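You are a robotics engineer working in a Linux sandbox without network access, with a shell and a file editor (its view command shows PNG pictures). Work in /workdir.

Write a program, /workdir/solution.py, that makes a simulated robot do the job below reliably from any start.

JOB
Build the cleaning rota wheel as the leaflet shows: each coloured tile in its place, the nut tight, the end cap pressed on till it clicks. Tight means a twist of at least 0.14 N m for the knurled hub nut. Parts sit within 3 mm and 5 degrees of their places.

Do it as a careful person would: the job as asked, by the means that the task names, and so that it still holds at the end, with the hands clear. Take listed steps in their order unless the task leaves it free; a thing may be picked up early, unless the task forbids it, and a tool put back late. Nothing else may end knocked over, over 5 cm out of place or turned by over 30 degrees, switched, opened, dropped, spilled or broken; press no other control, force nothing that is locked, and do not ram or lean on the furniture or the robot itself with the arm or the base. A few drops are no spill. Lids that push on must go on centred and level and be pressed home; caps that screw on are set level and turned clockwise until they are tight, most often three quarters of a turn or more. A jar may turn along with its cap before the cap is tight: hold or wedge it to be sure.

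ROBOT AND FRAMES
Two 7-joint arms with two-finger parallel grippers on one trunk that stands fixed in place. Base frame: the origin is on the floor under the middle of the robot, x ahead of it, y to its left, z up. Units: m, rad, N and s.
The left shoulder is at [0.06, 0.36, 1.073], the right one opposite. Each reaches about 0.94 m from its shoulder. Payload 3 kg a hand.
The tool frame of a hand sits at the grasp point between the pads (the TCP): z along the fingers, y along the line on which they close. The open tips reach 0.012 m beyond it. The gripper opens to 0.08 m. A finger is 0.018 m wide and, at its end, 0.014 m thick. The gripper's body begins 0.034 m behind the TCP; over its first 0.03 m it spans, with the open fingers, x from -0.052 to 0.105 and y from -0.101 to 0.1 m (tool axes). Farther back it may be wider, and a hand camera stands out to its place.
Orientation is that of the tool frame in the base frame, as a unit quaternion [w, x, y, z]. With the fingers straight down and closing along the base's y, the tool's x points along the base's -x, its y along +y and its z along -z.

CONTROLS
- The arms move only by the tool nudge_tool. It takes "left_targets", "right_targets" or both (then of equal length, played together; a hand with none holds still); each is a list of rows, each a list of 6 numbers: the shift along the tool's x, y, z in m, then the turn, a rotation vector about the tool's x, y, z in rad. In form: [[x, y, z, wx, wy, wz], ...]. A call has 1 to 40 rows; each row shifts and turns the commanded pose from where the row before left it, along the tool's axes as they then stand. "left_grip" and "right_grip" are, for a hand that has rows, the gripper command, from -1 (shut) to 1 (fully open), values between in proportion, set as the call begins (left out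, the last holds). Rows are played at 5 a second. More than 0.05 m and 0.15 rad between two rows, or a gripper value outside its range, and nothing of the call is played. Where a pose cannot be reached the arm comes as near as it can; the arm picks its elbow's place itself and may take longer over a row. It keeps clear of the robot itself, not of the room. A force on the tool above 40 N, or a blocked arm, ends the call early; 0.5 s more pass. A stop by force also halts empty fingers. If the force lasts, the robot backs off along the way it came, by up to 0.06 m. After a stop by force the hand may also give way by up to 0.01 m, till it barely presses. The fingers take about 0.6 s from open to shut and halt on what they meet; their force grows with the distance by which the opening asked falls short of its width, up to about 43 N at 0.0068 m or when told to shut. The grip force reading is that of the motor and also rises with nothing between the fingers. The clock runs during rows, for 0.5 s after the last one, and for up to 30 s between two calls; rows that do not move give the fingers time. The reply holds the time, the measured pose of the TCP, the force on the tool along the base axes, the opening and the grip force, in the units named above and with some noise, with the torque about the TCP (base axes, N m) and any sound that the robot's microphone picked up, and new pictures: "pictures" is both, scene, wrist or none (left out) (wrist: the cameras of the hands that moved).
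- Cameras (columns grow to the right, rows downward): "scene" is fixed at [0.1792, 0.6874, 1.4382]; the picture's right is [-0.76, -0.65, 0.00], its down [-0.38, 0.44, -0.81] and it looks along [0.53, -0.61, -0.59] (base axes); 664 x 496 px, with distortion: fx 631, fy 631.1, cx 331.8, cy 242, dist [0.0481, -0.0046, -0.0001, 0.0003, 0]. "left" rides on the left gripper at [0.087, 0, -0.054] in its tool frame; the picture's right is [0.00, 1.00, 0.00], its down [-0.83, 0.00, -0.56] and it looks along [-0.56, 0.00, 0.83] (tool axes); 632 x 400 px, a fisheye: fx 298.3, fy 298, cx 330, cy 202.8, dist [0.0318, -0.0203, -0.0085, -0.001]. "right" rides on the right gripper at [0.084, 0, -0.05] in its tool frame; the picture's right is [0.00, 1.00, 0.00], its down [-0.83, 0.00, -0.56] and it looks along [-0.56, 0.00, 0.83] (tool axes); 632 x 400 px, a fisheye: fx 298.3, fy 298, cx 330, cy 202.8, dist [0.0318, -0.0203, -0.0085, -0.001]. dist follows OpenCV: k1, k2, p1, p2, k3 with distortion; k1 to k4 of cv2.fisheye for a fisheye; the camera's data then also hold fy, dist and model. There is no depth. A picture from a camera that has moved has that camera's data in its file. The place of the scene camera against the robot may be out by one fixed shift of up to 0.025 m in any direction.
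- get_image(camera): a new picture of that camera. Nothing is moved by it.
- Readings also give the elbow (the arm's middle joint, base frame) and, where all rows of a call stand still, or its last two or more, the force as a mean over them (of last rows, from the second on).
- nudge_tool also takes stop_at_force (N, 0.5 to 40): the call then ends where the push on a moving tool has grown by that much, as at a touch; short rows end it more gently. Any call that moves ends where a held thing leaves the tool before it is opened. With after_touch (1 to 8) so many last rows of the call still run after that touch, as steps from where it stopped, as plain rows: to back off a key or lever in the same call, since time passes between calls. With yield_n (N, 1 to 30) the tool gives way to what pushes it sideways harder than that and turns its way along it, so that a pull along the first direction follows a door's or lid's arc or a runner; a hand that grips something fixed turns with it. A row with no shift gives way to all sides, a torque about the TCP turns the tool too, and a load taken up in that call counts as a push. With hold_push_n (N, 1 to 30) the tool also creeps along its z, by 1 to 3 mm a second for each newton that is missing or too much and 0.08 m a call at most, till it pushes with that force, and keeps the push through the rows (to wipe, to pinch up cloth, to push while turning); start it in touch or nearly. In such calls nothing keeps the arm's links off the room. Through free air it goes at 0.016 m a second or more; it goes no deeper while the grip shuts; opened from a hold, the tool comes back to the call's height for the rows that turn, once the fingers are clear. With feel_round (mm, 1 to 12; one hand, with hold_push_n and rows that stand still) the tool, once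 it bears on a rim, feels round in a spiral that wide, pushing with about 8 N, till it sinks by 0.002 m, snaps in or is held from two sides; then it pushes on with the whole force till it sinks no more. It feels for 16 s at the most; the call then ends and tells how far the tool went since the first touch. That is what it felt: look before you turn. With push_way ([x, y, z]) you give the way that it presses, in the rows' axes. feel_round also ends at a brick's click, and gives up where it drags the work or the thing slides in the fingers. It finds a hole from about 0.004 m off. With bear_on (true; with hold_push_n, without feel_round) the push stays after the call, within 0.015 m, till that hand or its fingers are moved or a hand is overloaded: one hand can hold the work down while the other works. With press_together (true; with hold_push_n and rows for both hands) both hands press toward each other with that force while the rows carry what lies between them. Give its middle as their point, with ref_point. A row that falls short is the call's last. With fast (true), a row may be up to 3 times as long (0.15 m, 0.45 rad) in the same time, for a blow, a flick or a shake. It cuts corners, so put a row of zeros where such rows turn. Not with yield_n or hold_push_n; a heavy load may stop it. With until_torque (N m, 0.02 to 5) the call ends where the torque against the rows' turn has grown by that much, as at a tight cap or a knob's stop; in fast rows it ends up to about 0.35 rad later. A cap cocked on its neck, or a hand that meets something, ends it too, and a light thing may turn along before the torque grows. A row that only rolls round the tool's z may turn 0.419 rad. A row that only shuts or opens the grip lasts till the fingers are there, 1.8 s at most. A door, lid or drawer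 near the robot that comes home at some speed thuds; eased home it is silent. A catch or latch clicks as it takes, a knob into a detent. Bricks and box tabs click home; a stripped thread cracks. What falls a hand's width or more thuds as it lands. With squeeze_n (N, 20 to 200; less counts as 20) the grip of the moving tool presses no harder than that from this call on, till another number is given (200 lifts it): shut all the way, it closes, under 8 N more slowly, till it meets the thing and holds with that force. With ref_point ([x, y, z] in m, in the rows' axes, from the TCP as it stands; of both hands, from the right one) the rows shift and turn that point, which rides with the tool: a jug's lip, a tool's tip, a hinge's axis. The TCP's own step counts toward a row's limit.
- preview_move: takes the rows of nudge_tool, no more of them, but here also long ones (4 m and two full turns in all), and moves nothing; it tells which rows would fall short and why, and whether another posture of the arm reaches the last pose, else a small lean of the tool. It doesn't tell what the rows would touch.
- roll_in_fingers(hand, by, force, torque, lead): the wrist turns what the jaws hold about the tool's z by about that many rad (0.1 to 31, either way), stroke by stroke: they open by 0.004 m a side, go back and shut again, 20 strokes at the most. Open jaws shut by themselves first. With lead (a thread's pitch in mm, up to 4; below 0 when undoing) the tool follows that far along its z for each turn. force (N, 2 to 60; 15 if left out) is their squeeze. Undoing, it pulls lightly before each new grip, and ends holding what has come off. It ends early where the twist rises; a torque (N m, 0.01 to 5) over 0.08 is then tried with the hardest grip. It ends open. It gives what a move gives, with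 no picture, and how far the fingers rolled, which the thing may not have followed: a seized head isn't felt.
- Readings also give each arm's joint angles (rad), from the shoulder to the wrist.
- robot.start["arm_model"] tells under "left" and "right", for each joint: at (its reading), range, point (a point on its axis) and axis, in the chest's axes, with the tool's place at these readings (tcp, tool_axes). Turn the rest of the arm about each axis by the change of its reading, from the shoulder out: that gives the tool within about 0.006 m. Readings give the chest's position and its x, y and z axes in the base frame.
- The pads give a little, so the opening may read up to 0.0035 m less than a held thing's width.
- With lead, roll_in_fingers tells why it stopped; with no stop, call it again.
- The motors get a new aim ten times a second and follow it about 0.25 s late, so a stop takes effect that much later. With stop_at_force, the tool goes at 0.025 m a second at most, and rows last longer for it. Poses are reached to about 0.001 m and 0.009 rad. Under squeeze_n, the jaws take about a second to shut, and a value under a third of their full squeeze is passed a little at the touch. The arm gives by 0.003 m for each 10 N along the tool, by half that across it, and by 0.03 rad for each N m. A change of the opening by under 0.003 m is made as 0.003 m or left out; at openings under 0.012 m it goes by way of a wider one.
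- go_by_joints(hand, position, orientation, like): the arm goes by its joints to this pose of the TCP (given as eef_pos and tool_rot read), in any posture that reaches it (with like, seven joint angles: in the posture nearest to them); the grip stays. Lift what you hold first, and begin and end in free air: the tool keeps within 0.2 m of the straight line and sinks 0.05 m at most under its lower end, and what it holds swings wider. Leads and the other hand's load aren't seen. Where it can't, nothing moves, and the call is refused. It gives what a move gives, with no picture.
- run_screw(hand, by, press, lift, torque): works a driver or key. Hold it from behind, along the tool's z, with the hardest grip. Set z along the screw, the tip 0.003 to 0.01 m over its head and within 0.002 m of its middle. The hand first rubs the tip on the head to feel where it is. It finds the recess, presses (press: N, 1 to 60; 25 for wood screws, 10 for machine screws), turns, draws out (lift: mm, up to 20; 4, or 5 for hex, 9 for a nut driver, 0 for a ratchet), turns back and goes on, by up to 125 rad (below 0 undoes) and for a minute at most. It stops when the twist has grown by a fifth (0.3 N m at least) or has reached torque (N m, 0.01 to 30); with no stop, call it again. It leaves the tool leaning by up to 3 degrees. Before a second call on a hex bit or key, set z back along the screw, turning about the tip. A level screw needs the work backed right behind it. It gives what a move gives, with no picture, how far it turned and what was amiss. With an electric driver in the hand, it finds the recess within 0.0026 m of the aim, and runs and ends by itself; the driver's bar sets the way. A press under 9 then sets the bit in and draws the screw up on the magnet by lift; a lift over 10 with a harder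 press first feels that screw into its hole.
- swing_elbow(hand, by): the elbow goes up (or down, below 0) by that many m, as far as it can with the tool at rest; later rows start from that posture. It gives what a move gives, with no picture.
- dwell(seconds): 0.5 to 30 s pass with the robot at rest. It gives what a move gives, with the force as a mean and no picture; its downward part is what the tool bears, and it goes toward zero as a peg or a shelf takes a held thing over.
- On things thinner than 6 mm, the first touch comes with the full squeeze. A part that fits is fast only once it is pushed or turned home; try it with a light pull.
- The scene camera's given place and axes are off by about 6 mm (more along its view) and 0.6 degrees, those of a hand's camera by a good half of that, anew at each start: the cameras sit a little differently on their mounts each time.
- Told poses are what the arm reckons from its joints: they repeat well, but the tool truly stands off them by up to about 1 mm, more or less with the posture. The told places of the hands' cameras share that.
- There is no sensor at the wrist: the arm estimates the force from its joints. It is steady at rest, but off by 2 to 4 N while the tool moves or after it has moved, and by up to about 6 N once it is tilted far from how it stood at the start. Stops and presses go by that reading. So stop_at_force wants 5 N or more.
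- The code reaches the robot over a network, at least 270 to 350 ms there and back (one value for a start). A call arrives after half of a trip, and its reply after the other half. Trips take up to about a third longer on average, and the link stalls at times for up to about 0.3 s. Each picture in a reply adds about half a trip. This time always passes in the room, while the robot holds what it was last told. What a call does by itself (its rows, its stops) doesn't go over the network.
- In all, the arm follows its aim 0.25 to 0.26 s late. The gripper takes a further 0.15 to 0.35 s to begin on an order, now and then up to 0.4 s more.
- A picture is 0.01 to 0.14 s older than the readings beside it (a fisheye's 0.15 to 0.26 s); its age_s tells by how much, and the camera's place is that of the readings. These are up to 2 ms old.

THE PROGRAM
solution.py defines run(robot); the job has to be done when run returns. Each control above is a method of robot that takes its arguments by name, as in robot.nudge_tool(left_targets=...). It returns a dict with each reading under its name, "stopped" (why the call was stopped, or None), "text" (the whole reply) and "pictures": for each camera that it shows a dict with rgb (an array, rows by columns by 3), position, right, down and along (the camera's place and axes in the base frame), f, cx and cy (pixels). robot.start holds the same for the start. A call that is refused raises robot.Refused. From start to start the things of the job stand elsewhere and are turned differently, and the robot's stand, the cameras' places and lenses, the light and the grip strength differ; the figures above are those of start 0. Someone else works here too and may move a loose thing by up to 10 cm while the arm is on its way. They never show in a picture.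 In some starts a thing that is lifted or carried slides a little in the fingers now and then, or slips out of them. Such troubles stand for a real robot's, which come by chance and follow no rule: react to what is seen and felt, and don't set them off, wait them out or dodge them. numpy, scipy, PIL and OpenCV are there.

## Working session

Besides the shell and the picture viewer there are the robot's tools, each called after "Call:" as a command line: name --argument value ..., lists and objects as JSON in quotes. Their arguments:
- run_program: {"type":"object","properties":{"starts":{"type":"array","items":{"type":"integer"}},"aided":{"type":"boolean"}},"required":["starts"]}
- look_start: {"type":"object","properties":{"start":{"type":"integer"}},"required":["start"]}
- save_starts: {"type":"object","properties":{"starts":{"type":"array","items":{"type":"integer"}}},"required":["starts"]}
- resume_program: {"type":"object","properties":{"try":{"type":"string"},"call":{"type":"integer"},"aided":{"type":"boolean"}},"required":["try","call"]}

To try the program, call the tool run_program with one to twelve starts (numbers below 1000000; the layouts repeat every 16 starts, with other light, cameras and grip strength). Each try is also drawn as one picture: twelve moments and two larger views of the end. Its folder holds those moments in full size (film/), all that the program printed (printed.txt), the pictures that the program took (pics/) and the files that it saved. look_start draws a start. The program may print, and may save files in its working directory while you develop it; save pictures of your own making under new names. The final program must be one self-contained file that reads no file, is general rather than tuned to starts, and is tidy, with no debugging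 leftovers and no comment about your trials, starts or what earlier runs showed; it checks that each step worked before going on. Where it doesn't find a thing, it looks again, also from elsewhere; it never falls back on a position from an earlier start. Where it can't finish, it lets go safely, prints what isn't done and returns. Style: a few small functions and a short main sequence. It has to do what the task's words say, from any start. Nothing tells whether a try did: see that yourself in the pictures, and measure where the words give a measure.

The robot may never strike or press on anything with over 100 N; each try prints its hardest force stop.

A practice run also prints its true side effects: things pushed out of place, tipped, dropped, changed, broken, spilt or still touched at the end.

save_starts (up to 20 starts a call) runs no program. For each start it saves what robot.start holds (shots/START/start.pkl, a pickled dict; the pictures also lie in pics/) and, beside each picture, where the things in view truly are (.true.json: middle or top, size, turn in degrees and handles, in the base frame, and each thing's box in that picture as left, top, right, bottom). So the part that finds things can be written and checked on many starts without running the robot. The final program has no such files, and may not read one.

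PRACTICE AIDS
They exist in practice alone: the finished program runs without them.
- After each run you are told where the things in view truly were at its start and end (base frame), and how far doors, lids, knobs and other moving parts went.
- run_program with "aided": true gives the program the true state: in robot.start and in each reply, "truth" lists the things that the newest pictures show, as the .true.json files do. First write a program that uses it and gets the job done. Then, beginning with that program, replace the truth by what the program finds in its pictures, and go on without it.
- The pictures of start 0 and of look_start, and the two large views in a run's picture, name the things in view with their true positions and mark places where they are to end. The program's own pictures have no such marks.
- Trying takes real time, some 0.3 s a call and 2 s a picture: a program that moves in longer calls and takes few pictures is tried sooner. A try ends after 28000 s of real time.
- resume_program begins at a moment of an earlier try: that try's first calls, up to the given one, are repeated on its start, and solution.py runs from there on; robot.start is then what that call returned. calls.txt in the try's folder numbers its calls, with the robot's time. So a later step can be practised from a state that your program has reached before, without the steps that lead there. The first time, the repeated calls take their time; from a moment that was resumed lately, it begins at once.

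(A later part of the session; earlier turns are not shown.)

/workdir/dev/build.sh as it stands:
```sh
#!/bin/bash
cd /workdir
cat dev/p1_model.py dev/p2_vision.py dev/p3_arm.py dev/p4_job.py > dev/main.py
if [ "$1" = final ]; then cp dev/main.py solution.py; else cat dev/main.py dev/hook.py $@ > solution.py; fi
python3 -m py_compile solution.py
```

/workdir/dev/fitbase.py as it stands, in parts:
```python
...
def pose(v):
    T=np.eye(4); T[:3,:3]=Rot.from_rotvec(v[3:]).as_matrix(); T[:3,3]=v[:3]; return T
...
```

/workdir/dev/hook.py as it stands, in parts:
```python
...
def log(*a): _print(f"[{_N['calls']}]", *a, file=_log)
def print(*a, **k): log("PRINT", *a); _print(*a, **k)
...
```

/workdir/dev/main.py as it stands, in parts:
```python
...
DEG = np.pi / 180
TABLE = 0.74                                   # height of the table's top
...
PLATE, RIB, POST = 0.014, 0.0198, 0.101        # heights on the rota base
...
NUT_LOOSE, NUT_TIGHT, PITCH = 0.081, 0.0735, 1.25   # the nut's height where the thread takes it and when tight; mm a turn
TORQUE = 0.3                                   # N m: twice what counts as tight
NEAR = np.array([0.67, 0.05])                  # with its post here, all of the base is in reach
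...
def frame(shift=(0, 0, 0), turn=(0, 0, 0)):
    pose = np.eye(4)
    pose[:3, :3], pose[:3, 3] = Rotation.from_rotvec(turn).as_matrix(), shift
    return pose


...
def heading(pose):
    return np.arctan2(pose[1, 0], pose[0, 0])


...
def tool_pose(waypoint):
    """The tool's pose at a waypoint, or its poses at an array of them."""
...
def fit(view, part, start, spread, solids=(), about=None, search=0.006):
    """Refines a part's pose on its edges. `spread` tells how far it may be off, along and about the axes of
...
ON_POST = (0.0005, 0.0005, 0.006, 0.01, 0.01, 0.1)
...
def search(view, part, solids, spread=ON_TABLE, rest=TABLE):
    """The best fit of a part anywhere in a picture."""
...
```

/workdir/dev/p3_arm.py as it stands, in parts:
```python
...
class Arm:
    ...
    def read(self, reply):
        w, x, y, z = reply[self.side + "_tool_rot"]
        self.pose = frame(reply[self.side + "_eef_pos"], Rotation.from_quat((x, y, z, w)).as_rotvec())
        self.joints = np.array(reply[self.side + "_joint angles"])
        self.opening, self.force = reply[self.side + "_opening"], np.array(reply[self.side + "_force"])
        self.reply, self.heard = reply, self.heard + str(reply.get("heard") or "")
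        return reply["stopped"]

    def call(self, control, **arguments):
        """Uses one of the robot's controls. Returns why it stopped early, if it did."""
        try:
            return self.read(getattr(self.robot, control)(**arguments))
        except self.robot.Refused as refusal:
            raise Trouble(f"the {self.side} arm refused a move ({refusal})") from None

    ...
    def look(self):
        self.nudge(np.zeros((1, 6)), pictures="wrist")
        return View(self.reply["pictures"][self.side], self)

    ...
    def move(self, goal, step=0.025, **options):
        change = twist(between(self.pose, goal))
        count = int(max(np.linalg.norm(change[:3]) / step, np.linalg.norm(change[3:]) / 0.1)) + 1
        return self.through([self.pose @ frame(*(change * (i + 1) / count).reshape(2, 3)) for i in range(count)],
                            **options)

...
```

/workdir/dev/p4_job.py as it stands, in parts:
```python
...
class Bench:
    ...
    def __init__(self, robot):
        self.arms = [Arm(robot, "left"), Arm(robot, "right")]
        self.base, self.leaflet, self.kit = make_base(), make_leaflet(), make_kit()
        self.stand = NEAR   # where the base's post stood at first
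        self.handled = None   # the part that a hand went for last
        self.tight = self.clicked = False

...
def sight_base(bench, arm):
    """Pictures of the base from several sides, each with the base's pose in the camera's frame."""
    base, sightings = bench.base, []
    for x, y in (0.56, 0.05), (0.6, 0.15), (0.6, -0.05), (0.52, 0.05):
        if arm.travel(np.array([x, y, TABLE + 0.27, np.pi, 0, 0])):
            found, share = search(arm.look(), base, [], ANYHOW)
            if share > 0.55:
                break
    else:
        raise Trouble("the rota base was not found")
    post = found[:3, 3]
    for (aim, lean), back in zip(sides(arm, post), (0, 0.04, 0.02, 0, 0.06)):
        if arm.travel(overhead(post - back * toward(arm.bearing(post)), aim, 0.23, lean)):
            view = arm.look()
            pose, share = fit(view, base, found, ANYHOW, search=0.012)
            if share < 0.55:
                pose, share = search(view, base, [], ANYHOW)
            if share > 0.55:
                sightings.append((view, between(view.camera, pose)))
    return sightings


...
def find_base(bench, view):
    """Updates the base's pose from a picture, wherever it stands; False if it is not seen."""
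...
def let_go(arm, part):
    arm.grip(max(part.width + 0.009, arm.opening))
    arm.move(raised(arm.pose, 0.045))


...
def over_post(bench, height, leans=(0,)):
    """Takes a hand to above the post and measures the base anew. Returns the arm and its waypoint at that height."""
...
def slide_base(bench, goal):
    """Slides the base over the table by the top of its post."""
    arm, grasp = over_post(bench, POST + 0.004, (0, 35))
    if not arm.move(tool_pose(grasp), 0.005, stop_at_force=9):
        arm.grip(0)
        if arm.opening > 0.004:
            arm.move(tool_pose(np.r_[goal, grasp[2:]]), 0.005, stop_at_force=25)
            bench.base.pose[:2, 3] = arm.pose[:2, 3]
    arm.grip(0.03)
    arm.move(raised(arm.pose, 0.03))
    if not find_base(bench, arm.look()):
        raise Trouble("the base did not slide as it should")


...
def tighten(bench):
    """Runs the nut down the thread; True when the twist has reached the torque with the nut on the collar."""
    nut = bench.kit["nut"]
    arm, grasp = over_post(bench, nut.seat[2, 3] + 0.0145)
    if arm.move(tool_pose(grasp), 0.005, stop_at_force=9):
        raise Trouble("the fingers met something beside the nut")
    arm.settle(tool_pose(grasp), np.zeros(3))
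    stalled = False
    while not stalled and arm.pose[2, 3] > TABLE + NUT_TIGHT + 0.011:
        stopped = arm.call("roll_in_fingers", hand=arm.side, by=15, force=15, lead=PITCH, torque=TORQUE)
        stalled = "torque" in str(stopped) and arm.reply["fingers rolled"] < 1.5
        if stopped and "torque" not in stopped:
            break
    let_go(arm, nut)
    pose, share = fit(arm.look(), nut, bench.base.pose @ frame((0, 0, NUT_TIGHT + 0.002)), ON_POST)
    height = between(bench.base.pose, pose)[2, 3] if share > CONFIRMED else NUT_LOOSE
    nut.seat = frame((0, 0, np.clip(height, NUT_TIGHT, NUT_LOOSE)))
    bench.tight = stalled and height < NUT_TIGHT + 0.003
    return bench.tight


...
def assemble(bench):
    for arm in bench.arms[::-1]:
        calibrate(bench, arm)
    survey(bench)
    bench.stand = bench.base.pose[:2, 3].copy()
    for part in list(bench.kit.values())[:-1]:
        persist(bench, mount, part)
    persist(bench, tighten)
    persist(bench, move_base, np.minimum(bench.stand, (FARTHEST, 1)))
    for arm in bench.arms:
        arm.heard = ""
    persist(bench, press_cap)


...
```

```bash
cd /workdir; n=$(grep -n "PRINT" runs/027_start29/log.txt | cut -d: -f1); sed -n "$((n-45)),$((n+30))p" runs/027_start29/log.txt | cut -c1-250
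```

```text
[283]   . nudge r 1 {'right_grip': -1.0} t=601.4 [0.7127, -0.297, 0.7573] F [-1.2, -1.5, 2.5] op 0.0311  
[284]   . nudge r 22  t=606.6 [0.6684, 0.0463, 0.8686] F [-0.8, 0.0, 1.3] op 0.0311  
[284] > insert
[285]   fit#94 hub nut share=0.76 at [670.41  50.82 852.49] h=-6.4 tilt=1.1 change [0.42 0.4  0.84] r[ 0.71 -0.22  0.01] held [-6.77  0.3  15.62]
[285]   fit#95 base share=0.95 at [670.02  48.29 740.53] h=0.8 tilt=0.1 change [ 0.08 -2.02  0.26] r[-0.05  0.02  0.09]
[286]   . nudge r 1 {'stop_at_force': 10} t=609.0 [0.6676, 0.0444, 0.8606] F [0.3, -0.7, 2.3] op 0.0311  
[287]   . nudge r 1 {'stop_at_force': 10} t=610.1 [0.6683, 0.0435, 0.8607] F [-0.5, -0.4, 2.8] op 0.0311  
[288]   . nudge r 1 {'stop_at_force': 10} t=611.1 [0.6687, 0.0451, 0.8609] F [-1.3, -2.6, 1.8] op 0.0311  
[289]   . nudge r 1 {'stop_at_force': 10} t=612.1 [0.6682, 0.0437, 0.8615] F [-1.7, -1.1, 2.6] op 0.0311  
[290]   . nudge r 5 {'stop_at_force': 6} t=614.0 [0.6684, 0.0438, 0.8522] F [-2.3, -1.1, 3.5] op 0.0311  
[290] < insert <class 'numpy.ndarray'> cpu 0.1
[291]   . nudge r 4 {'stop_at_force': 8} t=616.0 [0.6682, 0.0441, 0.8385] F [-0.3, -1.7, 4.5] op 0.0311  stopped in row 4 (right hand): the force on the tool changed by as much as was asked; the commanded pose now lies on the row's line, as far along
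[292]   . nudge r 1 {'right_grip': 0.02} t=617.5 [0.6679, 0.0446, 0.8386] F [-0.4, -0.9, 3.7] op 0.041  
[293]   . nudge r 2  t=618.7 [0.6677, 0.0441, 0.883] F [-0.3, 0.5, -1.2] op 0.041  
[294]   fit#96 base share=1.00 at [669.7   48.5  740.56] h=0.8 tilt=0.1 change [-0.32  0.21  0.03] r[-0.04 -0.01 -0.02]
[294]   fit#97 hub nut share=0.86 at [670.23  47.84 820.89] h=0.8 tilt=1.3 change [ 0.48 -0.77 -0.67] r[-0.35 -1.21  0.02]
[294] in_place hub nut True [ 0.48 -0.77 -0.67] r[-0.35 -1.21  0.02]
[294] < mount checkpoint 294 cpu 0.6
[294] > tighten
[295]   . nudge r 2  t=621.4 [0.6675, 0.0442, 0.9301] F [-1.3, -0.6, 2.2] op 0.041  
[296]   . go_by r 0  t=625.6 [0.6697, 0.0482, 0.9298] F [-1.6, -0.5, 1.5] op 0.041 ('q', [0.593, 0.724, -0.005, 1.365, 0.003, 1.052, -0.789]) 
[297]   . nudge r 3  t=627.1 [0.6698, 0.0486, 0.8661] F [-2.8, -1.3, 1.8] op 0.041  
[298]   . nudge r 1 {'right_grip': 0.15} t=628.5 [0.6696, 0.0487, 0.8657] F [-2.6, -0.7, 1.5] op 0.0461  
[299]   fit#98 base share=0.95 at [669.78  48.94 740.6 ] h=0.8 tilt=0.2 change [0.09 0.44 0.04] r[ 0.04  0.14 -0.01]
[300]   . nudge r 7 {'stop_at_force': 9} t=632.0 [0.6699, 0.0484, 0.8359] F [-0.3, -1.2, 3.9] op 0.0461  
[301]   . nudge r 1 {'stop_at_force': 10} t=633.0 [0.6694, 0.0489, 0.8355] F [0.9, -1.0, 3.2] op 0.0461  
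[302]   . roll_ r 0 {'by': 15, 'force': 15, 'lead': 1.25, 'torque': 0.3} t=687.6 [0.6684, 0.0482, 0.8333] F [-0.6, -0.8, 1.4] op 0.0478  fingers rolled: 14.992 | strokes: 6
[303]   . roll_ r 0 {'by': 15, 'force': 15, 'lead': 1.25, 'torque': 0.3} t=752.0 [0.6682, 0.0482, 0.8299] F [-0.5, 0.5, 1.9] op 0.0478  fingers rolled: 14.992 | strokes: 6
[304]   . roll_ r 0 {'by': 15, 'force': 15, 'lead': 1.25, 'torque': 0.3} t=808.8 [0.6692, 0.0475, 0.8285] F [-0.2, -1.2, 1.9] op 0.0479  fingers rolled: 7.4 | strokes: 6 | stopped: the twist at the wrist rose to the torque asked for
[305]   . roll_ r 0 {'by': 15, 'force': 15, 'lead': 1.25, 'torque': 0.3} t=841.0 [0.6693, 0.048, 0.8282] F [-1.0, -0.6, 2.0] op 0.0481  fingers rolled: 4.119 | strokes: 4 | stopped: the twist at the wrist rose to the torque asked for
[306]   . roll_ r 0 {'by': 15, 'force': 15, 'lead': 1.25, 'torque': 0.3} t=878.2 [0.6681, 0.0478, 0.8298] F [0.1, -0.7, 2.4] op 0.0481  fingers rolled: 3.752 | strokes: 5 | stopped: the twist at the wrist rose to the torque asked for
[307]   . roll_ r 0 {'by': 15, 'force': 15, 'lead': 1.25, 'torque': 0.3} t=913.5 [0.6682, 0.0468, 0.8299] F [-1.1, -0.7, 0.8] op 0.0478  fingers rolled: 3.211 | strokes: 5 | stopped: the twist at the wrist rose to the torque asked for
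[308]   . roll_ r 0 {'by': 15, 'force': 15, 'lead': 1.25, 'torque': 0.3} t=961.0 [0.6678, 0.0461, 0.8298] F [-0.8, 0.1, 1.5] op 0.0482  fingers rolled: 3.735 | strokes: 6 | stopped: the twist at the wrist rose to the torque asked for
[309]   . roll_ r 0 {'by': 15, 'force': 15, 'lead': 1.25, 'torque': 0.3} t=995.2 [0.668, 0.0445, 0.8314] F [-2.2, 0.2, 0.7] op 0.0485  fingers rolled: 7.679 | strokes: 4 | stopped: the twist at the wrist rose to the torque asked for
[310]   . roll_ r 0 {'by': 15, 'force': 15, 'lead': 1.25, 'torque': 0.3} t=1008.0 [0.6681, 0.0443, 0.8314] F [-2.2, 0.1, 1.1] op 0.0478  fingers rolled: 0.035 | strokes: 2 | stopped: the twist at the wrist rose to the torque asked for
[311]   . nudge r 1 {'right_grip': 0.195} t=1009.1 [0.6681, 0.0443, 0.8314] F [-2.2, 0.1, 1.1] op 0.0478  
[312]   . nudge r 2  t=1010.4 [0.668, 0.0442, 0.876] F [-1.2, 0.0, 1.2] op 0.0478  
[313]   fit#99 hub nut share=0.08 at [669.02  48.36 816.04] h=0.8 tilt=0.1 change [-0.99 -0.61 -0.07] r[ 0.07 -0.26  0.01]
[313] < tighten False cpu 0.7
[313] > tighten
[314]   . nudge r 3  t=1013.1 [0.6678, 0.0443, 0.9309] F [-0.2, -0.6, 0.2] op 0.0478  
[315]   . go_by r 0  t=1017.0 [0.6692, 0.049, 0.9295] F [-0.9, 0.3, 0.8] op 0.0478 ('q', [0.597, 0.726, -0.007, 1.361, 0.002, 1.056, -0.785]) 
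[316]   . nudge r 3  t=1018.5 [0.6702, 0.0488, 0.8664] F [-1.0, -0.9, 1.0] op 0.0478  
[317]   . nudge r 1 {'right_grip': 0.15} t=1019.5 [0.67, 0.0489, 0.8664] F [-0.7, -0.7, 1.2] op 0.0478  
[318]   fit#100 base share=0.21 at [670.77  51.53 741.16] h=-0.7 tilt=0.2 change [1.02 2.58 0.57] r[ 0.02  0.01 -1.44]
[318] PRINT the base is not where it was; looking again
[318] > survey hub nut
[319]   . nudge r 3  t=1022.2 [0.6702, 0.0487, 0.9289] F [-0.6, -0.4, 0.5] op 0.0478  
[320]   . go_by r 0  t=1025.5 [0.4001, -0.3604, 1.0401] F [0.2, -0.4, 0.6] op 0.0478 ('q', [0.033, -0.627, -0.031, 2.747, -0.026, 1.021, 0.017]) 
[321]   . go_by l 0  t=1028.8 [0.7035, 0.04, 1.0078] F [0.7, -1.9, -0.6] op 0.0353 ('q', [0.419, 0.394, 0.047, 1.866, -0.733, 0.417, -2.075]) 
[322]   fit#101 base share=0.20 at [669.42  47.54 740.73] h=0.3 tilt=0.2 change [-0.38 -1.39  0.12] r[-0.    0.01 -0.49]
[322]   fit#102 base share=0.81 at [666.53  47.22 740.15] h=-5.3 tilt=0.1 change [-3.27 -1.67 -0.46] r[ 0.01 -0.03 -6.08]
[322]   fit#103 base share=0.70 at [666.41  47.24 739.83] h=-5.3 tilt=0.1 change [-0.12  0.01 -0.32] r[ 0.01  0.   -0.02]
[322]   fit#104 end cap share=0.89 at [ 580.23 -301.62  739.94] h=0.0 tilt=0.0 change [ 2.23  6.38 -0.06] r[-0. -0.  0.]
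[322]   fit#105 end cap share=0.61 at [ 575.95 -284.95  739.98] h=0.0 tilt=0.0 change [-4.05  3.05 -0.02] r[0. 0. 0.]
[322] < survey {'blue': [743.0, -7.0], 'yellow': [661.0, -5.0], 'red': [619.0, 66.0], 'purple': [660.0, 134.0], 'green': [741.0, 137.0], 'orange': [754.0, 51.0], 'spacer': [672.0, 49.0], 'wheel': [669.0, 49.0], 'disc': [670.0, 48.0], 'collar': [670.0
[322] > tighten
[323]   . go_by l 0  t=1033.3 [0.6661, 0.0474, 0.9304] F [1.2, 0.2, 0.1] op 0.0353 ('q', [0.456, 0.552, 0.023, 1.655, -0.014, 0.934, -0.775]) 
[324]   . nudge l 3  t=1034.8 [0.6668, 0.0469, 0.8658] F [-0.3, 0.5, -0.1] op 0.0353  
[325]   . nudge l 1 {'left_grip': 0.15} t=1036.2 [0.6668, 0.0471, 0.8655] F [-0.1, 0.5, -0.5] op 0.0463  
[326]   fit#106 base share=1.00 at [667.46  47.6  740.35] h=-5.4 tilt=0.2 change [1.01 0.45 0.52] r[-0.07 -0.02 -0.09]
[327]   . nudge l 7 {'stop_at_force': 9} t=1039.7 [0.6674, 0.0474, 0.8357] F [1.3, -1.8, -0.3] op 0.0463  
[328]   . nudge l 1 {'stop_at_force': 10} t=1040.7 [0.6672, 0.0478, 0.835] F [1.3, -1.6, 0.2] op 0.0463  
[329]   . roll_ l 0 {'by': 15, 'force': 15, 'lead': 1.25, 'torque': 0.3} t=1065.0 [0.6675, 0.0467, 0.8361] F [0.3, -0.2, 0.9] op 0.0476  fingers rolled: 1.065 | strokes: 4 | stopped: the twist at the wrist rose to the torque asked for
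[330]   . nudge l 1 {'left_grip': 0.19} t=1066.1 [0.6675, 0.0467, 0.8361] F [0.3, -0.2, 1.0] op 0.0476  
[331]   . nudge l 2  t=1067.3 [0.6676, 0.0473, 0.8813] F [1.3, -0.4, 0.3] op 0.0476  
[332]   fit#107 hub nut share=0.65 at [667.21  47.3  814.78] h=-5.4 tilt=0.4 change [-0.39 -0.46 -1.07] r[ 0.38 -0.43  0.03]
[332] < tighten <class 'numpy.bool'> cpu 0.2
[332] > slide_base
[333]   . nudge l 2  t=1069.8 [0.6673, 0.0469, 0.9299] F [-0.2, 0.2, -0.3] op 0.0476  
[334]   . go_by l 0  t=1072.3 [0.6679, 0.0476, 0.9301] F [-1.7, -0.8, 0.7] op 0.0476 ('q', [0.436, 0.559, 0.044, 1.644, -0.028, 0.941, -0.768]) 
[335]   . nudge l 3  t=1073.7 [0.6674, 0.0484, 0.8744] F [-0.4, -1.1, 0.1] op 0.0476  
[336]   . nudge l 1 {'left_grip': 0.15} t=1074.8 [0.6673, 0.0482, 0.8745] F [-0.2, -1.1, -0.1] op 0.0476  
[337]   fit#108 base share=1.00 at [666.86  47.76 740.32] h=-5.7 tilt=0.2 change [-0.62  0.1  -0.03] r[-0.02 -0.   -0.25]
[338]   . nudge l 6 {'stop_at_force': 9} t=1078.0 [0.6668, 0.0476, 0.8454] F [-0.3, -0.8, 0.7] op 0.0476  
[339]   . nudge l 1 {'left_grip': -1.0} t=1079.6 [0.6667, 0.0477, 0.8457] F [-0.8, -1.0, 0.8] op 0.0073  
```

```bash
cd /workdir; n=$(grep -n "PRINT" runs/027_start33/log.txt | cut -d: -f1); sed -n "$((n-22)),$((n+2))p" runs/027_start33/log.txt | cut -c1-270; grep "< survey" runs/027_start33/log.txt | cut -c1-400
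```

```text
[141] < insert <class 'numpy.ndarray'> cpu 0.0
[142]   . nudge r 1 {'right_grip': 0.33} t=301.2 [0.6527, 0.1302, 0.7805] F [0.2, 0.4, 0.0] op 0.053  
[143]   . nudge r 2  t=302.6 [0.6525, 0.1292, 0.8249] F [3.5, 0.4, -1.0] op 0.053  
[144]   fit#55 base share=0.85 at [699.94  60.52 740.31] h=-5.8 tilt=0.2 change [-0.11  0.1   0.  ] r[-0.    0.05  0.03]
[144]   fit#56 purple tile share=0.87 at [666.93 136.08 753.93] h=114.2 tilt=0.5 change [ 0.18 -0.79 -0.22] r[0.05 0.4  0.06]
[144] in_place purple tile True [ 0.18 -0.79 -0.22] r[0.05 0.4  0.06]
[144] < mount checkpoint 144 cpu 0.3
[144] > mount green tile
[144] > best_plan green tile
[144] < best_plan left take [0.7  0.3  0.76] aim 91->-36 lean 25->25 roll 0 back 0.016 open 0.060 lift 0.04 seating True goal [0.75 0.13] cost 1.3 q [ 0.58  0.56 -0.43  1.78 -0.25  0.95 -1.21] cpu 0.1
[145]   . nudge r 5  t=305.9 [0.6521, 0.1294, 0.9295] F [2.4, -1.9, -1.3] op 0.053  
[146]   . go_by r 0  t=310.4 [0.4001, -0.3599, 1.04] F [1.1, -0.4, -1.3] op 0.053 ('q', [0.009, -0.628, -0.009, 2.749, -0.005, 1.021, 0.005]) 
[147]   . go_by l 0  t=313.2 [0.697, 0.2953, 0.9296] F [-1.2, 1.0, -1.6] op 0.053 ('q', [0.602, 0.534, -0.457, 1.775, -0.244, 0.984, -1.22]) 
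[148]   . nudge l 5  t=315.1 [0.6974, 0.2957, 0.8134] F [-0.8, 0.7, -2.7] op 0.053  
[149]   . nudge l 1 {'left_grip': 0.505} t=316.5 [0.6965, 0.2952, 0.8122] F [-0.5, 0.5, -2.9] op 0.06  
[150]   fit#57 green tile share=0.96 at [696.5  310.66 740.14] h=-179.3 tilt=0.0 change [0.33 0.9  0.15] r[ 0.04 -0.01 -0.03]
[151]   . nudge l 2  t=319.0 [0.6967, 0.2951, 0.785] F [1.0, 0.1, -2.8] op 0.06  
[152]   . nudge l 5 {'stop_at_force': 9} t=320.9 [0.6977, 0.2942, 0.7709] F [0.3, -0.8, -0.7] op 0.06  stopped in row 5 (left hand): the force on the tool changed by as much as was asked; the commanded pose now lies on the row's line, as far along as the tool got
[152] > put_back
[153]   . nudge l 1 {'left_grip': 0.5} t=322.0 [0.6977, 0.2942, 0.771] F [-0.3, -1.2, 0.0] op 0.06  
[154]   . nudge l 2  t=323.2 [0.6968, 0.295, 0.8152] F [0.6, -0.2, -4.6] op 0.06  
[154] < put_back <class 'NoneType'> cpu 0.0
[154] PRINT the fingers met something beside the green tile; looking again
[154] > survey green tile
[155]   . nudge l 5  t=325.2 [0.6963, 0.2949, 0.9306] F [0.3, -0.5, -4.1] op 0.06  
[47] < survey {'blue': [687.0, -172.0], 'yellow': [587.0, 286.0], 'red': [765.0, 315.0], 'purple': [582.0, -166.0], 'green': [697.0, 312.0], 'orange': [772.0, -167.0], 'spacer': [846.0, -133.0], 'wheel': [903.0, 371.0], 'disc': [823.0, -286.0], 'collar': [867.0, 109.0], 'nut': [734.0, -289.0], 'cap': [618.0, -334.0]} leaflet [929. -10. 740.] r[ 0.  0. -8.]checkpoint 47 cpu 8.1
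[180] < survey {'blue': [734.0, -14.0], 'yellow': [653.0, -5.0], 'red': [620.0, 71.0], 'purple': [667.0, 136.0], 'green': [639.0, 319.0], 'orange': [772.0, -167.0], 'spacer': [846.0, -133.0], 'wheel': [903.0, 372.0], 'disc': [824.0, -286.0], 'collar': [867.0, 109.0], 'nut': [733.0, -289.0], 'cap': [617.0, -334.0]} leaflet [929. -10. 740.] r[ 0.  0. -8.]checkpoint 180 cpu 4.8
```

```bash
cd /workdir; cat > dev/t_turn.py <<'EOF'
import re,sys,glob
for d in sorted(sum([glob.glob(f'/workdir/runs/{r}_*') for r in sys.argv[1:]],[])):
    out=[]; h=None; rolls=[]
    for l in open(d+'/log.txt'):
        m=re.search(r'fit#\d+ base share=([\d.]+) at \[\s*([-\d.]+)\s+([-\d.]+).*h=([-\d.]+)',l)
        if m and float(m[1])>0.6:
            h=f'{float(m[4]):.0f}'
            if out and out[-1] in('T>',): out.append(h)
        if re.search(r'> slide_base',l): out.append(f'S({h}')
        if re.search(r'< slide_base',l): out[-1]+=f'>{h})'
        if '< survey' in l and not out: out.append(h)
        if '> tighten' in l: out.append(f'{h}T')
        if '< tighten' in l: out.append('T>')
        m=re.search(r'fingers rolled: ([-\d.]+) \| strokes: (\d+)(.*)',l)
        if m: rolls.append(f"{float(m[1]):.1f}/{m[2]}"+('*' if 'torque' in m[3] else '!' if m[3].strip() else ''))
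        m=re.search(r'hub nut share=([\d.]+) at \[\S*\s*\S+\s+(\S+)\]',l)
        if m and rolls: rolls.append(f'[{m[1]} {m[2]}]')
    print(d.split('/')[-1],' '.join(out),'|',' '.join(rolls))
EOF
python3 dev/t_turn.py 020 021 022 027
```

```text
020_start10 -11 S(-11>-16) -16T T> S(-16>-23) | 15.0/6 15.0/6 7.8/6* 0.4/2* [0.65 814.29]
020_start11 -10 S(-10>-10) -10T T> S(-10>-15) | 15.0/6 15.0/6 7.4/6* 0.4/2* [0.67 813.81]
020_start12 -0 S(-0>4) 4T T> S(4>4) | 15.0/6 15.0/6 7.8/5* 0.0/2* [0.60 814.32]
020_start13 0 S(0>1) 1T T> S(1>1) | 15.0/6 15.0/6 7.4/5* 0.0/2* [0.71 813.95]
020_start14 2 S(2>2) 2T T> S(2>1) | 15.0/6 15.0/6 7.8/6* 0.4/2* [0.62 813.46]
020_start9 5 5T T> 5 | 15.0/6 15.0/6 7.4/6* 0.8/2* [0.67 814.16]
021_start0 -1 | 
021_start15 -7 S(-7>-7) -7T T> | 15.0/6 15.0/6 11.2/6* 0.0/2* [0.71 813.85]
022_start17 -6 S(-6>-7) -7T T> S(-7>-8) | 15.0/6 15.0/6 7.8/5* 0.4/2* [0.69 814.31]
022_start18 -6 -6T T> -6 | 15.0/6 15.0/6 7.4/6* 0.3/2* [0.60 813.27]
022_start19 4 S(4>4) 4T T> S(4>3) | 15.0/6 15.0/6 8.1/5* 0.0/2* [0.62 814.95]
022_start20 2 S(2>4) 4T T> S(4>4) | 15.0/6 15.0/6 7.8/5* 0.4/2* [0.63 813.68]
022_start21 4 S(4>6) 6T T> S(6>4) | 15.0/6 15.0/6 8.2/5* 0.9/2* [0.62 814.42]
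022_start22 0 S(0>6) 6T T> S(6>5) | 15.0/6 15.0/6 7.4/6* 0.4/2* [0.69 814.05]
027_start23 8 8T T> 7 | 15.0/6 15.0/6 8.0/5* 0.0/2* [0.65 814.81]
027_start24 -8 S(-8>-16) -16T T> S(-16>-18) | 15.0/6 15.0/6 7.8/6* 0.4/2* [0.71 814.43]
027_start25 5 5T T> 5 | 15.0/6 15.0/6 7.9/5* 0.0/2* [0.67 814.16]
027_start26 -11 S(-11>-18) -18T T> S(-18>-27) | 15.0/6 15.0/6 7.4/5* 0.0/2* [0.75 813.73]
027_start27 -10 S(-10>-10) -10T T> S(-11>-11) | 15.0/6 15.0/6 7.4/6* 0.3/2* [0.63 813.65]
027_start28 0 S(0>4) 4T T> S(4>3) | 15.0/6 15.0/6 8.2/5* 2.2/4* 0.0/2* [0.67 812.77]
027_start29 0 S(0>1) 1T T> 1T -5T T> S(-5>-5) | 15.0/6 15.0/6 7.4/6* 4.1/4* 3.8/5* 3.2/5* 3.7/6* 7.7/4* 0.0/2* [0.08 816.04] 1.1/4* [0.65 814.78]
027_start30 3 S(3>2) 2T T> S(2>2) | 15.0/6 15.0/6 8.6/5* 0.4/2* [0.56 814.02]
027_start31 -7 S(-7>-8) -8T T> S(-8>-12) | 15.0/6 15.0/6 7.8/6* 0.4/2* [0.65 814.55]
027_start32 -1 -1T T> -1 | 15.0/6 15.0/6 8.2/6* 0.0/2*
027_start33 -6 S(-6>-7) -7T T> -7T T> S(-7>-7) | 15.0/6 15.0/6 7.8/5* [0.73 814.37] 0.2/2* [0.77 814.07]
027_start34 -6 -6T T> -6 | 15.0/6 15.0/6 7.4/6* 0.3/2* [0.63 813.83]
```

```bash
cd /workdir; cat dev/t_ins.py | head -40; for s in 31 34; do awk '/> mount orange/{f=1} f{print} /< mount/{if(f&&/checkpoint/&&seen)exit} /> insert/{if(f)seen=1}' runs/027_start$s/log.txt | sed -n '/< best_plan/p;/> insert/,$p' | cut -c1-200 | grep -v "stop_at_force': 10" ; done
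```

```text
import re,glob,sys
for d in sorted(sum([glob.glob(f'/workdir/runs/{int(r):03d}_*') for r in sys.argv[1:]],[])):
    cur=None
    for l in open(d+'/log.txt'):
        if '> insert' in l: cur=dict(name=None,z=[])
        elif cur is not None:
            m=re.search(r'fit#\d+ (.*?) share=\S+ at \[\s*(\S+)\s+(\S+)\s+(\S+?)\s*\].*r\[(.*?)\] held',l)
            if m: cur['name']=m.group(1); cur['pz']=float(m.group(4)); cur['r']=m.group(5)
            m=re.search(r"t=\S+ \[(\S+), (\S+), (\S+)\] F \[(.*?)\]",l)
            if m and "'stop_at_force': 6" in l:
                row=re.search(r'stopped in row (\d)',l)
                cur['z'].append(f"{cur['pz']-cur['tz']+float(m.group(3))*1e3-754:.1f}"+(f"(s{row.group(1)})" if row else ""))
            elif m and 'stop_at_force' not in l: cur['tz']=float(m.group(3))*1e3
            if '< insert' in l or 'put_back' in l:
                if cur['name'] and 'tile' in cur['name'] and (len(cur['z'])>1 or '(' in ''.join(cur['z'])): print(d[-11:],cur['name'],cur['z'],cur['r'])
                cur=None
        m=re.search(r"t=\S+ \[(\S+), (\S+), (\S+)\]",l)
        if m: last=float(m.group(3))*1e3
        if cur is not None and 'tz' not in cur: cur['tz']=last
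[157] < best_plan None cpu 2.0
[168] < best_plan right take [ 0.77 -0.2   0.76] aim -96->-210 lean 15->15 roll 0 back 0.000 open 0.060 lift 0.04 seating False goal [ 0.67 -0.18] cost 3.7 q [ 0.3   0.79 -0.03  1.3  -0.24  1.17 -1.08
[182] < best_plan right take [ 0.69 -0.19  0.76] aim 150->82 lean 30->30 roll 0 back 0.016 open 0.060 lift 0.04 seating True goal [0.75 0.04] cost 0.3 q [0.04 0.74 0.18 1.38 0.22 1.44 0.65] cpu 0.1
[191] > insert
[192]   fit#66 orange tile share=0.98 at [755.4   41.16 784.57] h=-7.5 tilt=0.4 change [1.08 0.75 0.35] r[-0.57  0.32 -0.29] held [ 3.56  1.08 27.43]
[192]   fit#67 base share=0.97 at [673.84  49.81 740.16] h=-7.5 tilt=0.3 change [ 0.91 -1.49  0.6 ] r[-0.14  0.18  0.03]
[196]   . nudge r 5 {'stop_at_force': 6} t=405.5 [0.7526, 0.0229, 0.7802] F [-0.1, -1.1, -0.9] op 0.0432  stopped in row 5 (right hand): the force on the tool changed by as much as was asked; the comm
[197]   . nudge r 2  t=406.8 [0.7527, 0.0222, 0.8041] F [-0.8, -1.8, -0.6] op 0.0432  
[198]   fit#68 orange tile share=1.00 at [755.68  38.6  783.36] h=-7.2 tilt=0.7 change [0.88 0.36 0.29] r[-1.41  0.29 -0.19] held [ 3.19  0.88 27.28]
[198]   fit#69 base share=0.99 at [673.76  49.84 740.19] h=-7.5 tilt=0.4 change [-0.08  0.02  0.03] r[-0.03  0.07  0.03]
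[202]   . nudge r 5 {'stop_at_force': 6} t=414.1 [0.7518, 0.0225, 0.7786] F [-0.3, -1.0, -0.7] op 0.0432  stopped in row 5 (right hand): the force on the tool changed by as much as was asked; the comm
[203]   . nudge r 1  t=415.1 [0.7516, 0.0227, 0.803] F [-0.5, 0.4, -2.1] op 0.0432  
[204]   fit#70 orange tile share=0.90 at [755.27  39.08 782.21] h=-7.7 tilt=0.2 change [1.12 0.08 0.5 ] r[-1.38  0.15 -0.35] held [ 3.05  1.12 26.96]
[204]   fit#71 base share=0.99 at [673.94  49.67 740.47] h=-7.5 tilt=0.4 change [ 0.2  -0.15  0.28] r[-0.03 -0.02  0.01]
[206]   . nudge r 5 {'stop_at_force': 6} t=420.1 [0.7526, 0.0223, 0.7801] F [-1.0, -0.8, 0.1] op 0.0432  stopped in row 5 (right hand): the force on the tool changed by as much as was asked; the comma
[207]   . nudge r 2  t=421.3 [0.7523, 0.0217, 0.8044] F [1.5, -0.5, -2.3] op 0.0432  
[208]   fit#72 orange tile share=0.96 at [755.57  38.17 782.87] h=-7.5 tilt=0.7 change [1.08 0.32 0.53] r[-1.95  0.24 -0.55] held [ 3.27  1.07 27.05]
[208]   fit#73 base share=0.98 at [673.92  49.85 740.4 ] h=-7.5 tilt=0.3 change [-0.04  0.18 -0.07] r[ 0.02 -0.02 -0.  ]
[210]   . nudge r 5 {'stop_at_force': 6} t=426.1 [0.7528, 0.0235, 0.7806] F [-0.4, -0.4, 0.8] op 0.0432  stopped in row 5 (right hand): the force on the tool changed by as much as was asked; the comma
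[211]   . nudge r 2  t=427.4 [0.7531, 0.023, 0.8062] F [-0.7, 0.5, -0.5] op 0.0432  
[212]   fit#74 orange tile share=0.91 at [756.11  39.89 784.2 ] h=-7.4 tilt=0.3 change [ 0.93  0.26 -0.04] r[-2.19  0.31 -0.41] held [ 2.94  0.93 27.52]
[212]   fit#75 base share=0.99 at [674.05  49.91 740.31] h=-7.5 tilt=0.4 change [ 0.12  0.07 -0.09] r[-0.01  0.02  0.01]
[217]   . nudge r 5 {'stop_at_force': 6} t=435.4 [0.7518, 0.0223, 0.7765] F [0.1, -1.7, 2.2] op 0.0432  
[217] < insert <class 'numpy.ndarray'> cpu 0.3
[218]   . nudge r 1 {'right_grip': 0.33} t=436.9 [0.7519, 0.0223, 0.7753] F [-0.8, -2.1, -1.1] op 0.0532  
[219]   . nudge r 2  t=438.2 [0.7511, 0.0216, 0.8199] F [-0.5, 0.0, -0.7] op 0.0532  
[220]   fit#76 base share=0.82 at [673.76  49.77 740.17] h=-7.5 tilt=0.4 change [-0.27 -0.17 -0.14] r[-0.01 -0.   -0.03]
[220]   fit#77 orange tile share=0.88 at [754.86  38.52 754.02] h=-7.3 tilt=1.1 change [-0.45 -0.65  0.32] r[-0.89 -0.56  0.18]
[220] in_place orange tile True [-0.45 -0.65  0.32] r[-0.89 -0.56  0.18]
[220] < mount checkpoint 220 cpu 0.5
[160] < best_plan right take [ 0.76 -0.19  0.76] aim -86->-210 lean 15->15 roll 0 back 0.000 open 0.060 lift 0.04 seating False goal [ 0.67 -0.18] cost 2.8 q [ 0.29  0.76 -0.01  1.36 -0.28  1.11 -1.21
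[174] < best_plan right take [ 0.69 -0.19  0.76] aim 149->84 lean 30->30 roll 0 back 0.016 open 0.060 lift 0.04 seating True goal [0.78 0.03] cost 0.3 q [0.04 0.74 0.18 1.38 0.22 1.44 0.65] cpu 0.1
[205] < best_plan right take [ 0.62 -0.22  0.76] aim 149->84 lean 30->30 roll 0 back 0.016 open 0.060 lift 0.04 seating True goal [0.78 0.03] cost 0.3 q [-0.02  0.53  0.18  1.73  0.25  1.31  0.59] cpu
[214] > insert
[215]   fit#100 orange tile share=0.84 at [775.1   34.55 782.35] h=-5.4 tilt=2.4 change [-0.24 -0.53  0.29] r[-1.32 -0.21 -0.03] held [ 2.21 -0.23 26.86]
[215]   fit#101 base share=0.78 at [695.28  44.12 740.37] h=-5.8 tilt=0.4 change [0.97 0.95 0.96] r[-0.12  0.17  0.08]
[217]   . nudge r 5 {'stop_at_force': 6} t=451.3 [0.7751, 0.0201, 0.7782] F [-0.4, -1.4, 2.3] op 0.043  stopped in row 5 (right hand): the force on the tool changed by as much as was asked; the comman
[218]   . nudge r 1  t=452.3 [0.7752, 0.0195, 0.8034] F [0.1, -0.7, 1.7] op 0.043  
[219]   fit#102 orange tile share=0.92 at [777.19  35.73 782.42] h=-6.6 tilt=0.9 change [-0.45 -0.6   0.52] r[-0.56 -0.12 -0.59] held [ 2.27 -0.43 26.62]
[219]   fit#103 base share=0.91 at [695.31  43.85 740.42] h=-5.7 tilt=0.5 change [ 0.06 -0.27  0.05] r[-0.08  0.11  0.15]
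[222]   . nudge r 5 {'stop_at_force': 6} t=458.1 [0.7752, 0.0204, 0.7785] F [-0.7, -1.8, 0.8] op 0.043  stopped in row 5 (right hand): the force on the tool changed by as much as was asked; the comman
[223]   . nudge r 1  t=459.3 [0.7755, 0.0207, 0.8036] F [0.9, -1.3, 2.5] op 0.043  
[224]   fit#104 orange tile share=0.97 at [776.92  36.67 782.73] h=-5.7 tilt=0.7 change [-0.53 -0.22  0.72] r[-0.06 -0.1  -0.56] held [ 2.7  -0.51 26.64]
[224]   fit#105 base share=0.93 at [695.35  44.15 740.3 ] h=-5.7 tilt=0.5 change [ 0.    0.31 -0.12] r[-0.04  0.   -0.04]
[227]   . nudge r 5 {'stop_at_force': 6} t=465.1 [0.7754, 0.0195, 0.7792] F [-0.7, -0.4, 1.6] op 0.043  stopped in row 5 (right hand): the force on the tool changed by as much as was asked; the comman
[228]   . nudge r 2  t=466.3 [0.7758, 0.0192, 0.8048] F [0.3, 0.1, 1.7] op 0.043  
[229]   fit#106 orange tile share=0.95 at [777.64  34.63 782.74] h=-5.9 tilt=1.0 change [-0.23 -0.58  0.28] r[-0.9  -0.07 -0.54] held [ 2.17 -0.22 26.84]
[229]   fit#107 base share=0.91 at [695.64  43.97 740.41] h=-5.7 tilt=0.5 change [ 0.3  -0.16  0.11] r[-0.02 -0.02  0.01]
[231]   . nudge r 5 {'stop_at_force': 6} t=471.0 [0.7755, 0.021, 0.7804] F [-1.4, -1.2, 3.2] op 0.043  stopped in row 5 (right hand): the force on the tool changed by as much as was asked; the command
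[232]   . nudge r 1  t=472.2 [0.7761, 0.0208, 0.8052] F [0.3, -1.3, 1.8] op 0.043  
[233]   fit#108 orange tile share=0.95 at [777.56  36.52 783.66] h=-5.3 tilt=0.2 change [-0.57 -0.61  0.43] r[-1.02 -0.18 -0.56] held [ 2.22 -0.55 26.69]
[233]   fit#109 base share=0.92 at [695.49  43.98 740.28] h=-5.7 tilt=0.6 change [-0.15 -0.   -0.13] r[-0.02  0.04  0.04]
[238]   . nudge r 5 {'stop_at_force': 6} t=480.2 [0.7753, 0.0196, 0.7773] F [-1.6, -0.3, 6.8] op 0.043  
[238] < insert <class 'numpy.ndarray'> cpu 0.3
[239]   . nudge r 1 {'right_grip': 0.33} t=482.0 [0.7753, 0.0195, 0.7773] F [-0.6, -1.2, 3.4] op 0.053  
[240]   . nudge r 2  t=483.2 [0.7749, 0.0189, 0.8199] F [-0.1, 0.4, 1.6] op 0.053  
[241]   fit#110 base share=0.80 at [695.39  43.92 740.4 ] h=-5.7 tilt=0.5 change [-0.09 -0.07  0.12] r[ 0.01 -0.03 -0.09]
[241]   fit#111 orange tile share=0.98 at [776.99  34.6  754.56] h=-5.8 tilt=1.1 change [-0.22 -1.22  0.71] r[-0.7  -0.5  -0.07]
[241] in_place orange tile True [-0.22 -1.22  0.71] r[-0.7  -0.5  -0.07]
[241] < mount checkpoint 241 cpu 0.5
```

```bash
cd /workdir; python3 - <<'EOF'
p='dev/p4_job.py'; s=open(p).read()
old=s[s.index('    stalled = False\n'):s.index('    let_go(arm, nut)')]
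new='''    stalls = 0
    while stalls < 2 and (stalls or arm.pose[2, 3] > TABLE + NUT_TIGHT + 0.011):
        stopped = arm.call("roll_in_fingers", hand=arm.side, by=15, force=15, lead=PITCH, torque=TORQUE)
        if stopped and "torque" not in stopped:
            break
        stalls = stalls + 1 if stopped else 0
'''
s=s.replace(old,new)
s=s.replace("bench.tight = stalled and height < NUT_TIGHT + 0.003","bench.tight = stalls == 2 and height < NUT_TIGHT + 0.003")
s=s.replace('''"""Runs the nut down the thread; True when the twist has reached the torque with the nut on the collar."""''','''"""Runs the nut down the thread; True when the twist has twice reached the torque with the nut on the collar."""''')
s=s.replace('''        self.stand = NEAR   # where the base's post stood at first
        self.handled = None   # the part that a hand went for last
''','''        self.stand, self.facing = NEAR, 0.0   # where the base's post stood at first, and the base's heading then
        self.handled = None                   # the part that a hand went for last
''')
s=s.replace('''    bench.stand = bench.base.pose[:2, 3].copy()
''','''    bench.stand, bench.facing = bench.base.pose[:2, 3].copy(), heading(bench.base.pose)
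''')
s=s.replace('''    """Slides the base over the table by the top of its post."""
    arm, grasp = over_post(bench, POST + 0.004, (0, 35))
''','''    """Slides the base over the table by the top of its post, keeping it to its first heading."""
    arm, grasp = over_post(bench, POST + 0.004, (0, 35))
    turn = np.clip(bench.facing - heading(bench.base.pose), -12 * DEG, 12 * DEG)
''')
s=s.replace('''arm.move(tool_pose(np.r_[goal, grasp[2:]]), 0.005, stop_at_force=25)''','''arm.move(tool_pose(np.r_[goal, grasp[2:] + (0, turn, 0, 0)]), 0.005, stop_at_force=25)''')
open(p,'w').write(s)
EOF
sed -n '/^def tighten/,/^def press_cap/p' dev/p4_job.py; grep -n "slide_base" -A12 runs/027_start26/log.txt | grep "nudge\|go_by\|base share" | cut -c1-200
```

```text
def tighten(bench):
    """Runs the nut down the thread; True when the twist has twice reached the torque with the nut on the collar."""
    nut = bench.kit["nut"]
    arm, grasp = over_post(bench, nut.seat[2, 3] + 0.0145)
    if arm.move(tool_pose(grasp), 0.005, stop_at_force=9):
        raise Trouble("the fingers met something beside the nut")
    arm.settle(tool_pose(grasp), np.zeros(3))
    stalls = 0
    while stalls < 2 and (stalls or arm.pose[2, 3] > TABLE + NUT_TIGHT + 0.011):
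        stopped = arm.call("roll_in_fingers", hand=arm.side, by=15, force=15, lead=PITCH, torque=TORQUE)
        if stopped and "torque" not in stopped:
            break
        stalls = stalls + 1 if stopped else 0
    let_go(arm, nut)
    pose, share = fit(arm.look(), nut, bench.base.pose @ frame((0, 0, NUT_TIGHT + 0.002)), ON_POST)
    height = between(bench.base.pose, pose)[2, 3] if share > CONFIRMED else NUT_LOOSE
    nut.seat = frame((0, 0, np.clip(height, NUT_TIGHT, NUT_LOOSE)))
    bench.tight = stalls == 2 and height < NUT_TIGHT + 0.003
    return bench.tight


def press_cap(bench):
392-[233]   . nudge l 5  t=468.4 [0.8123, 0.1248, 0.9302] F [-0.4, 0.2, -1.9] op 0.053  
393-[234]   . go_by l 0  t=472.7 [0.7704, 0.0529, 0.9306] F [0.0, -0.7, -1.7] op 0.053 ('q', [0.401, 0.902, 0.01, 1.051, -0.009, 1.187, -0.785]) 
394-[235]   . nudge l 3  t=474.2 [0.7699, 0.0512, 0.8746] F [-0.4, -0.5, -1.6] op 0.053  
395-[236]   . nudge l 1 {'left_grip': 0.15} t=475.6 [0.7699, 0.0513, 0.8745] F [-0.4, -0.5, -1.8] op 0.0461  
396-[237]   fit#126 base share=0.81 at [771.83  52.8  739.57] h=-10.8 tilt=0.2 change [ 1.48  1.02 -0.6 ] r[ 0.1   0.04 -0.02]
397-[238]   . nudge l 6 {'stop_at_force': 9} t=478.8 [0.7715, 0.0531, 0.8454] F [0.4, 0.3, 0.1] op 0.0461  
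398-[239]   . nudge l 1 {'left_grip': -1.0} t=480.7 [0.7715, 0.053, 0.845] F [0.5, 0.0, -0.5] op 0.0072  
399-[240]   . nudge l 21 {'stop_at_force': 25} t=485.7 [0.6716, 0.0492, 0.8451] F [4.3, 0.4, -1.2] op 0.0072  
400-[241]   . nudge l 1 {'left_grip': -0.25} t=487.1 [0.6707, 0.0489, 0.8452] F [0.6, -0.9, -1.1] op 0.03  
401-[242]   . nudge l 2  t=488.3 [0.6708, 0.049, 0.8746] F [0.0, 0.1, -0.8] op 0.03  
402-[243]   fit#127 base share=0.12 at [670.5   49.18 738.63] h=-10.2 tilt=0.2 change [-1.08 -0.23 -0.95] r[ 0.02 -0.    0.6 ]
403-[243]   fit#128 base share=0.77 at [672.07  48.34 739.88] h=-18.4 tilt=0.2 change [ 0.63 -0.76  0.31] r[ 0.07 -0.01 -7.57]
410-[244]   . nudge l 3  t=491.1 [0.6717, 0.049, 0.9302] F [0.0, -0.3, -0.9] op 0.03  
411-[245]   . go_by l 0  t=493.8 [0.4198, 0.52, 1.0399] F [0.3, -0.4, -1.6] op 0.03 ('q', [-0.382, -0.433, -0.035, 2.601, -0.017, 0.977, -0.4]) 
412-[246]   . go_by r 0  t=497.2 [0.7498, -0.1691, 0.9296] F [0.6, 2.5, 0.7] op 0.053 ('q', [0.59, 0.813, -0.361, 1.258, -0.056, 1.267, -1.094]) 
413-[247]   . nudge r 5  t=499.0 [0.7498, -0.1688, 0.8128] F [0.1, 2.7, 1.3] op 0.053  
414-[248]   . nudge r 1 {'right_grip': 0.505} t=500.4 [0.7496, -0.1687, 0.8125] F [0.1, 2.4, 0.6] op 0.06  
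416-[250]   . nudge r 2  t=502.8 [0.7528, -0.1695, 0.7841] F [0.1, 1.1, -0.7] op 0.06  
417-[251]   . nudge r 5 {'stop_at_force': 9} t=504.7 [0.7529, -0.1691, 0.7621] F [-0.4, 1.8, 0.8] op 0.06  
595-[374]   . nudge r 3  t=918.7 [0.6735, 0.0471, 0.9294] F [0.6, 1.2, -0.9] op 0.0478  
596-[375]   . go_by r 0  t=920.3 [0.6731, 0.0484, 0.9302] F [1.2, 1.8, -0.3] op 0.0478 ('q', [0.59, 0.735, -0.003, 1.346, 0.007, 1.059, -0.791]) 
597-[376]   . nudge r 3  t=921.7 [0.6737, 0.0476, 0.8744] F [-1.3, 0.7, 0.2] op 0.0478  
598-[377]   . nudge r 1 {'right_grip': 0.15} t=922.7 [0.6737, 0.0475, 0.875] F [-0.8, 0.7, -0.3] op 0.0478  
599-[378]   fit#164 base share=0.80 at [673.57  47.62 740.06] h=-18.8 tilt=0.1 change [ 0.24 -0.34 -0.24] r[ 0.01 -0.01 -0.39]
600-[379]   . nudge r 6 {'stop_at_force': 9} t=926.0 [0.674, 0.0472, 0.845] F [-0.2, -0.2, 1.6] op 0.0478  
601-[380]   . nudge r 1 {'right_grip': -1.0} t=927.6 [0.6739, 0.047, 0.8449] F [-1.2, 0.3, 1.6] op 0.0072  
602-[381]   . nudge r 17 {'stop_at_force': 25} t=931.8 [0.7529, 0.0526, 0.8446] F [-7.7, 2.4, -1.5] op 0.0072  
603-[382]   . nudge r 1 {'right_grip': -0.25} t=934.0 [0.7534, 0.0525, 0.8447] F [-0.4, 0.7, -0.9] op 0.0302  
604-[383]   . nudge r 2  t=935.4 [0.7545, 0.0518, 0.8746] F [-0.7, 1.6, 0.1] op 0.0302  
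605-[384]   fit#165 base share=0.12 at [753.3   52.57 739.4 ] h=-18.0 tilt=0.1 change [ 0.39  0.1  -0.66] r[-0.02 -0.02  0.76]
606-[384]   fit#166 base share=0.82 at [753.4   52.61 740.45] h=-26.7 tilt=0.1 change [0.47 0.17 0.39] r[ 0.02 -0.02 -7.99]
613-[385]   . nudge r 3  t=938.5 [0.7521, 0.0499, 0.9293] F [0.2, 2.2, -0.3] op 0.0302  
614-[386]   . go_by r 0  t=942.6 [0.588, -0.324, 0.93] F [1.3, 1.3, -0.9] op 0.0302 ('q', [0.127, 0.117, -0.157, 2.389, 1.232, 0.66, 1.042]) 
615-[387]   . nudge r 5  t=944.4 [0.5884, -0.3235, 0.806] F [-2.0, 0.5, 0.8] op 0.0302  
616-[388]   . nudge r 1 {'right_grip': -0.15} t=946.0 [0.5884, -0.3235, 0.8061] F [-1.7, 0.4, 0.5] op 0.0343  
618-[390]   . nudge r 2  t=948.4 [0.5927, -0.3245, 0.7801] F [-0.4, 1.2, 0.3] op 0.0343  
619-[391]   . nudge r 5 {'stop_at_force': 9} t=950.2 [0.5922, -0.3242, 0.756] F [-0.1, 0.2, 0.6] op 0.0343  
620-[392]   . nudge r 1 {'right_grip': -1.0} t=951.6 [0.5922, -0.3242, 0.7563] F [0.4, 0.4, 0.5] op 0.017  
```

```bash
cd /workdir; python3 - <<'EOF'
p='dev/p4_job.py'; s=open(p).read()
s=s.replace('''    pose, share = fit(arm.look(), nut, bench.base.pose @ frame((0, 0, NUT_TIGHT + 0.002)), ON_POST)
''','''    view = arm.look()
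    find_base(bench, view)
    pose, share = fit(view, nut, bench.base.pose @ frame((0, 0, NUT_TIGHT + 0.002)), ON_POST)
''')
open(p,'w').write(s)
EOF
dev/build.sh; cp dev/p?_*.py dev/old/w6a/
```

```text
(no output)
```

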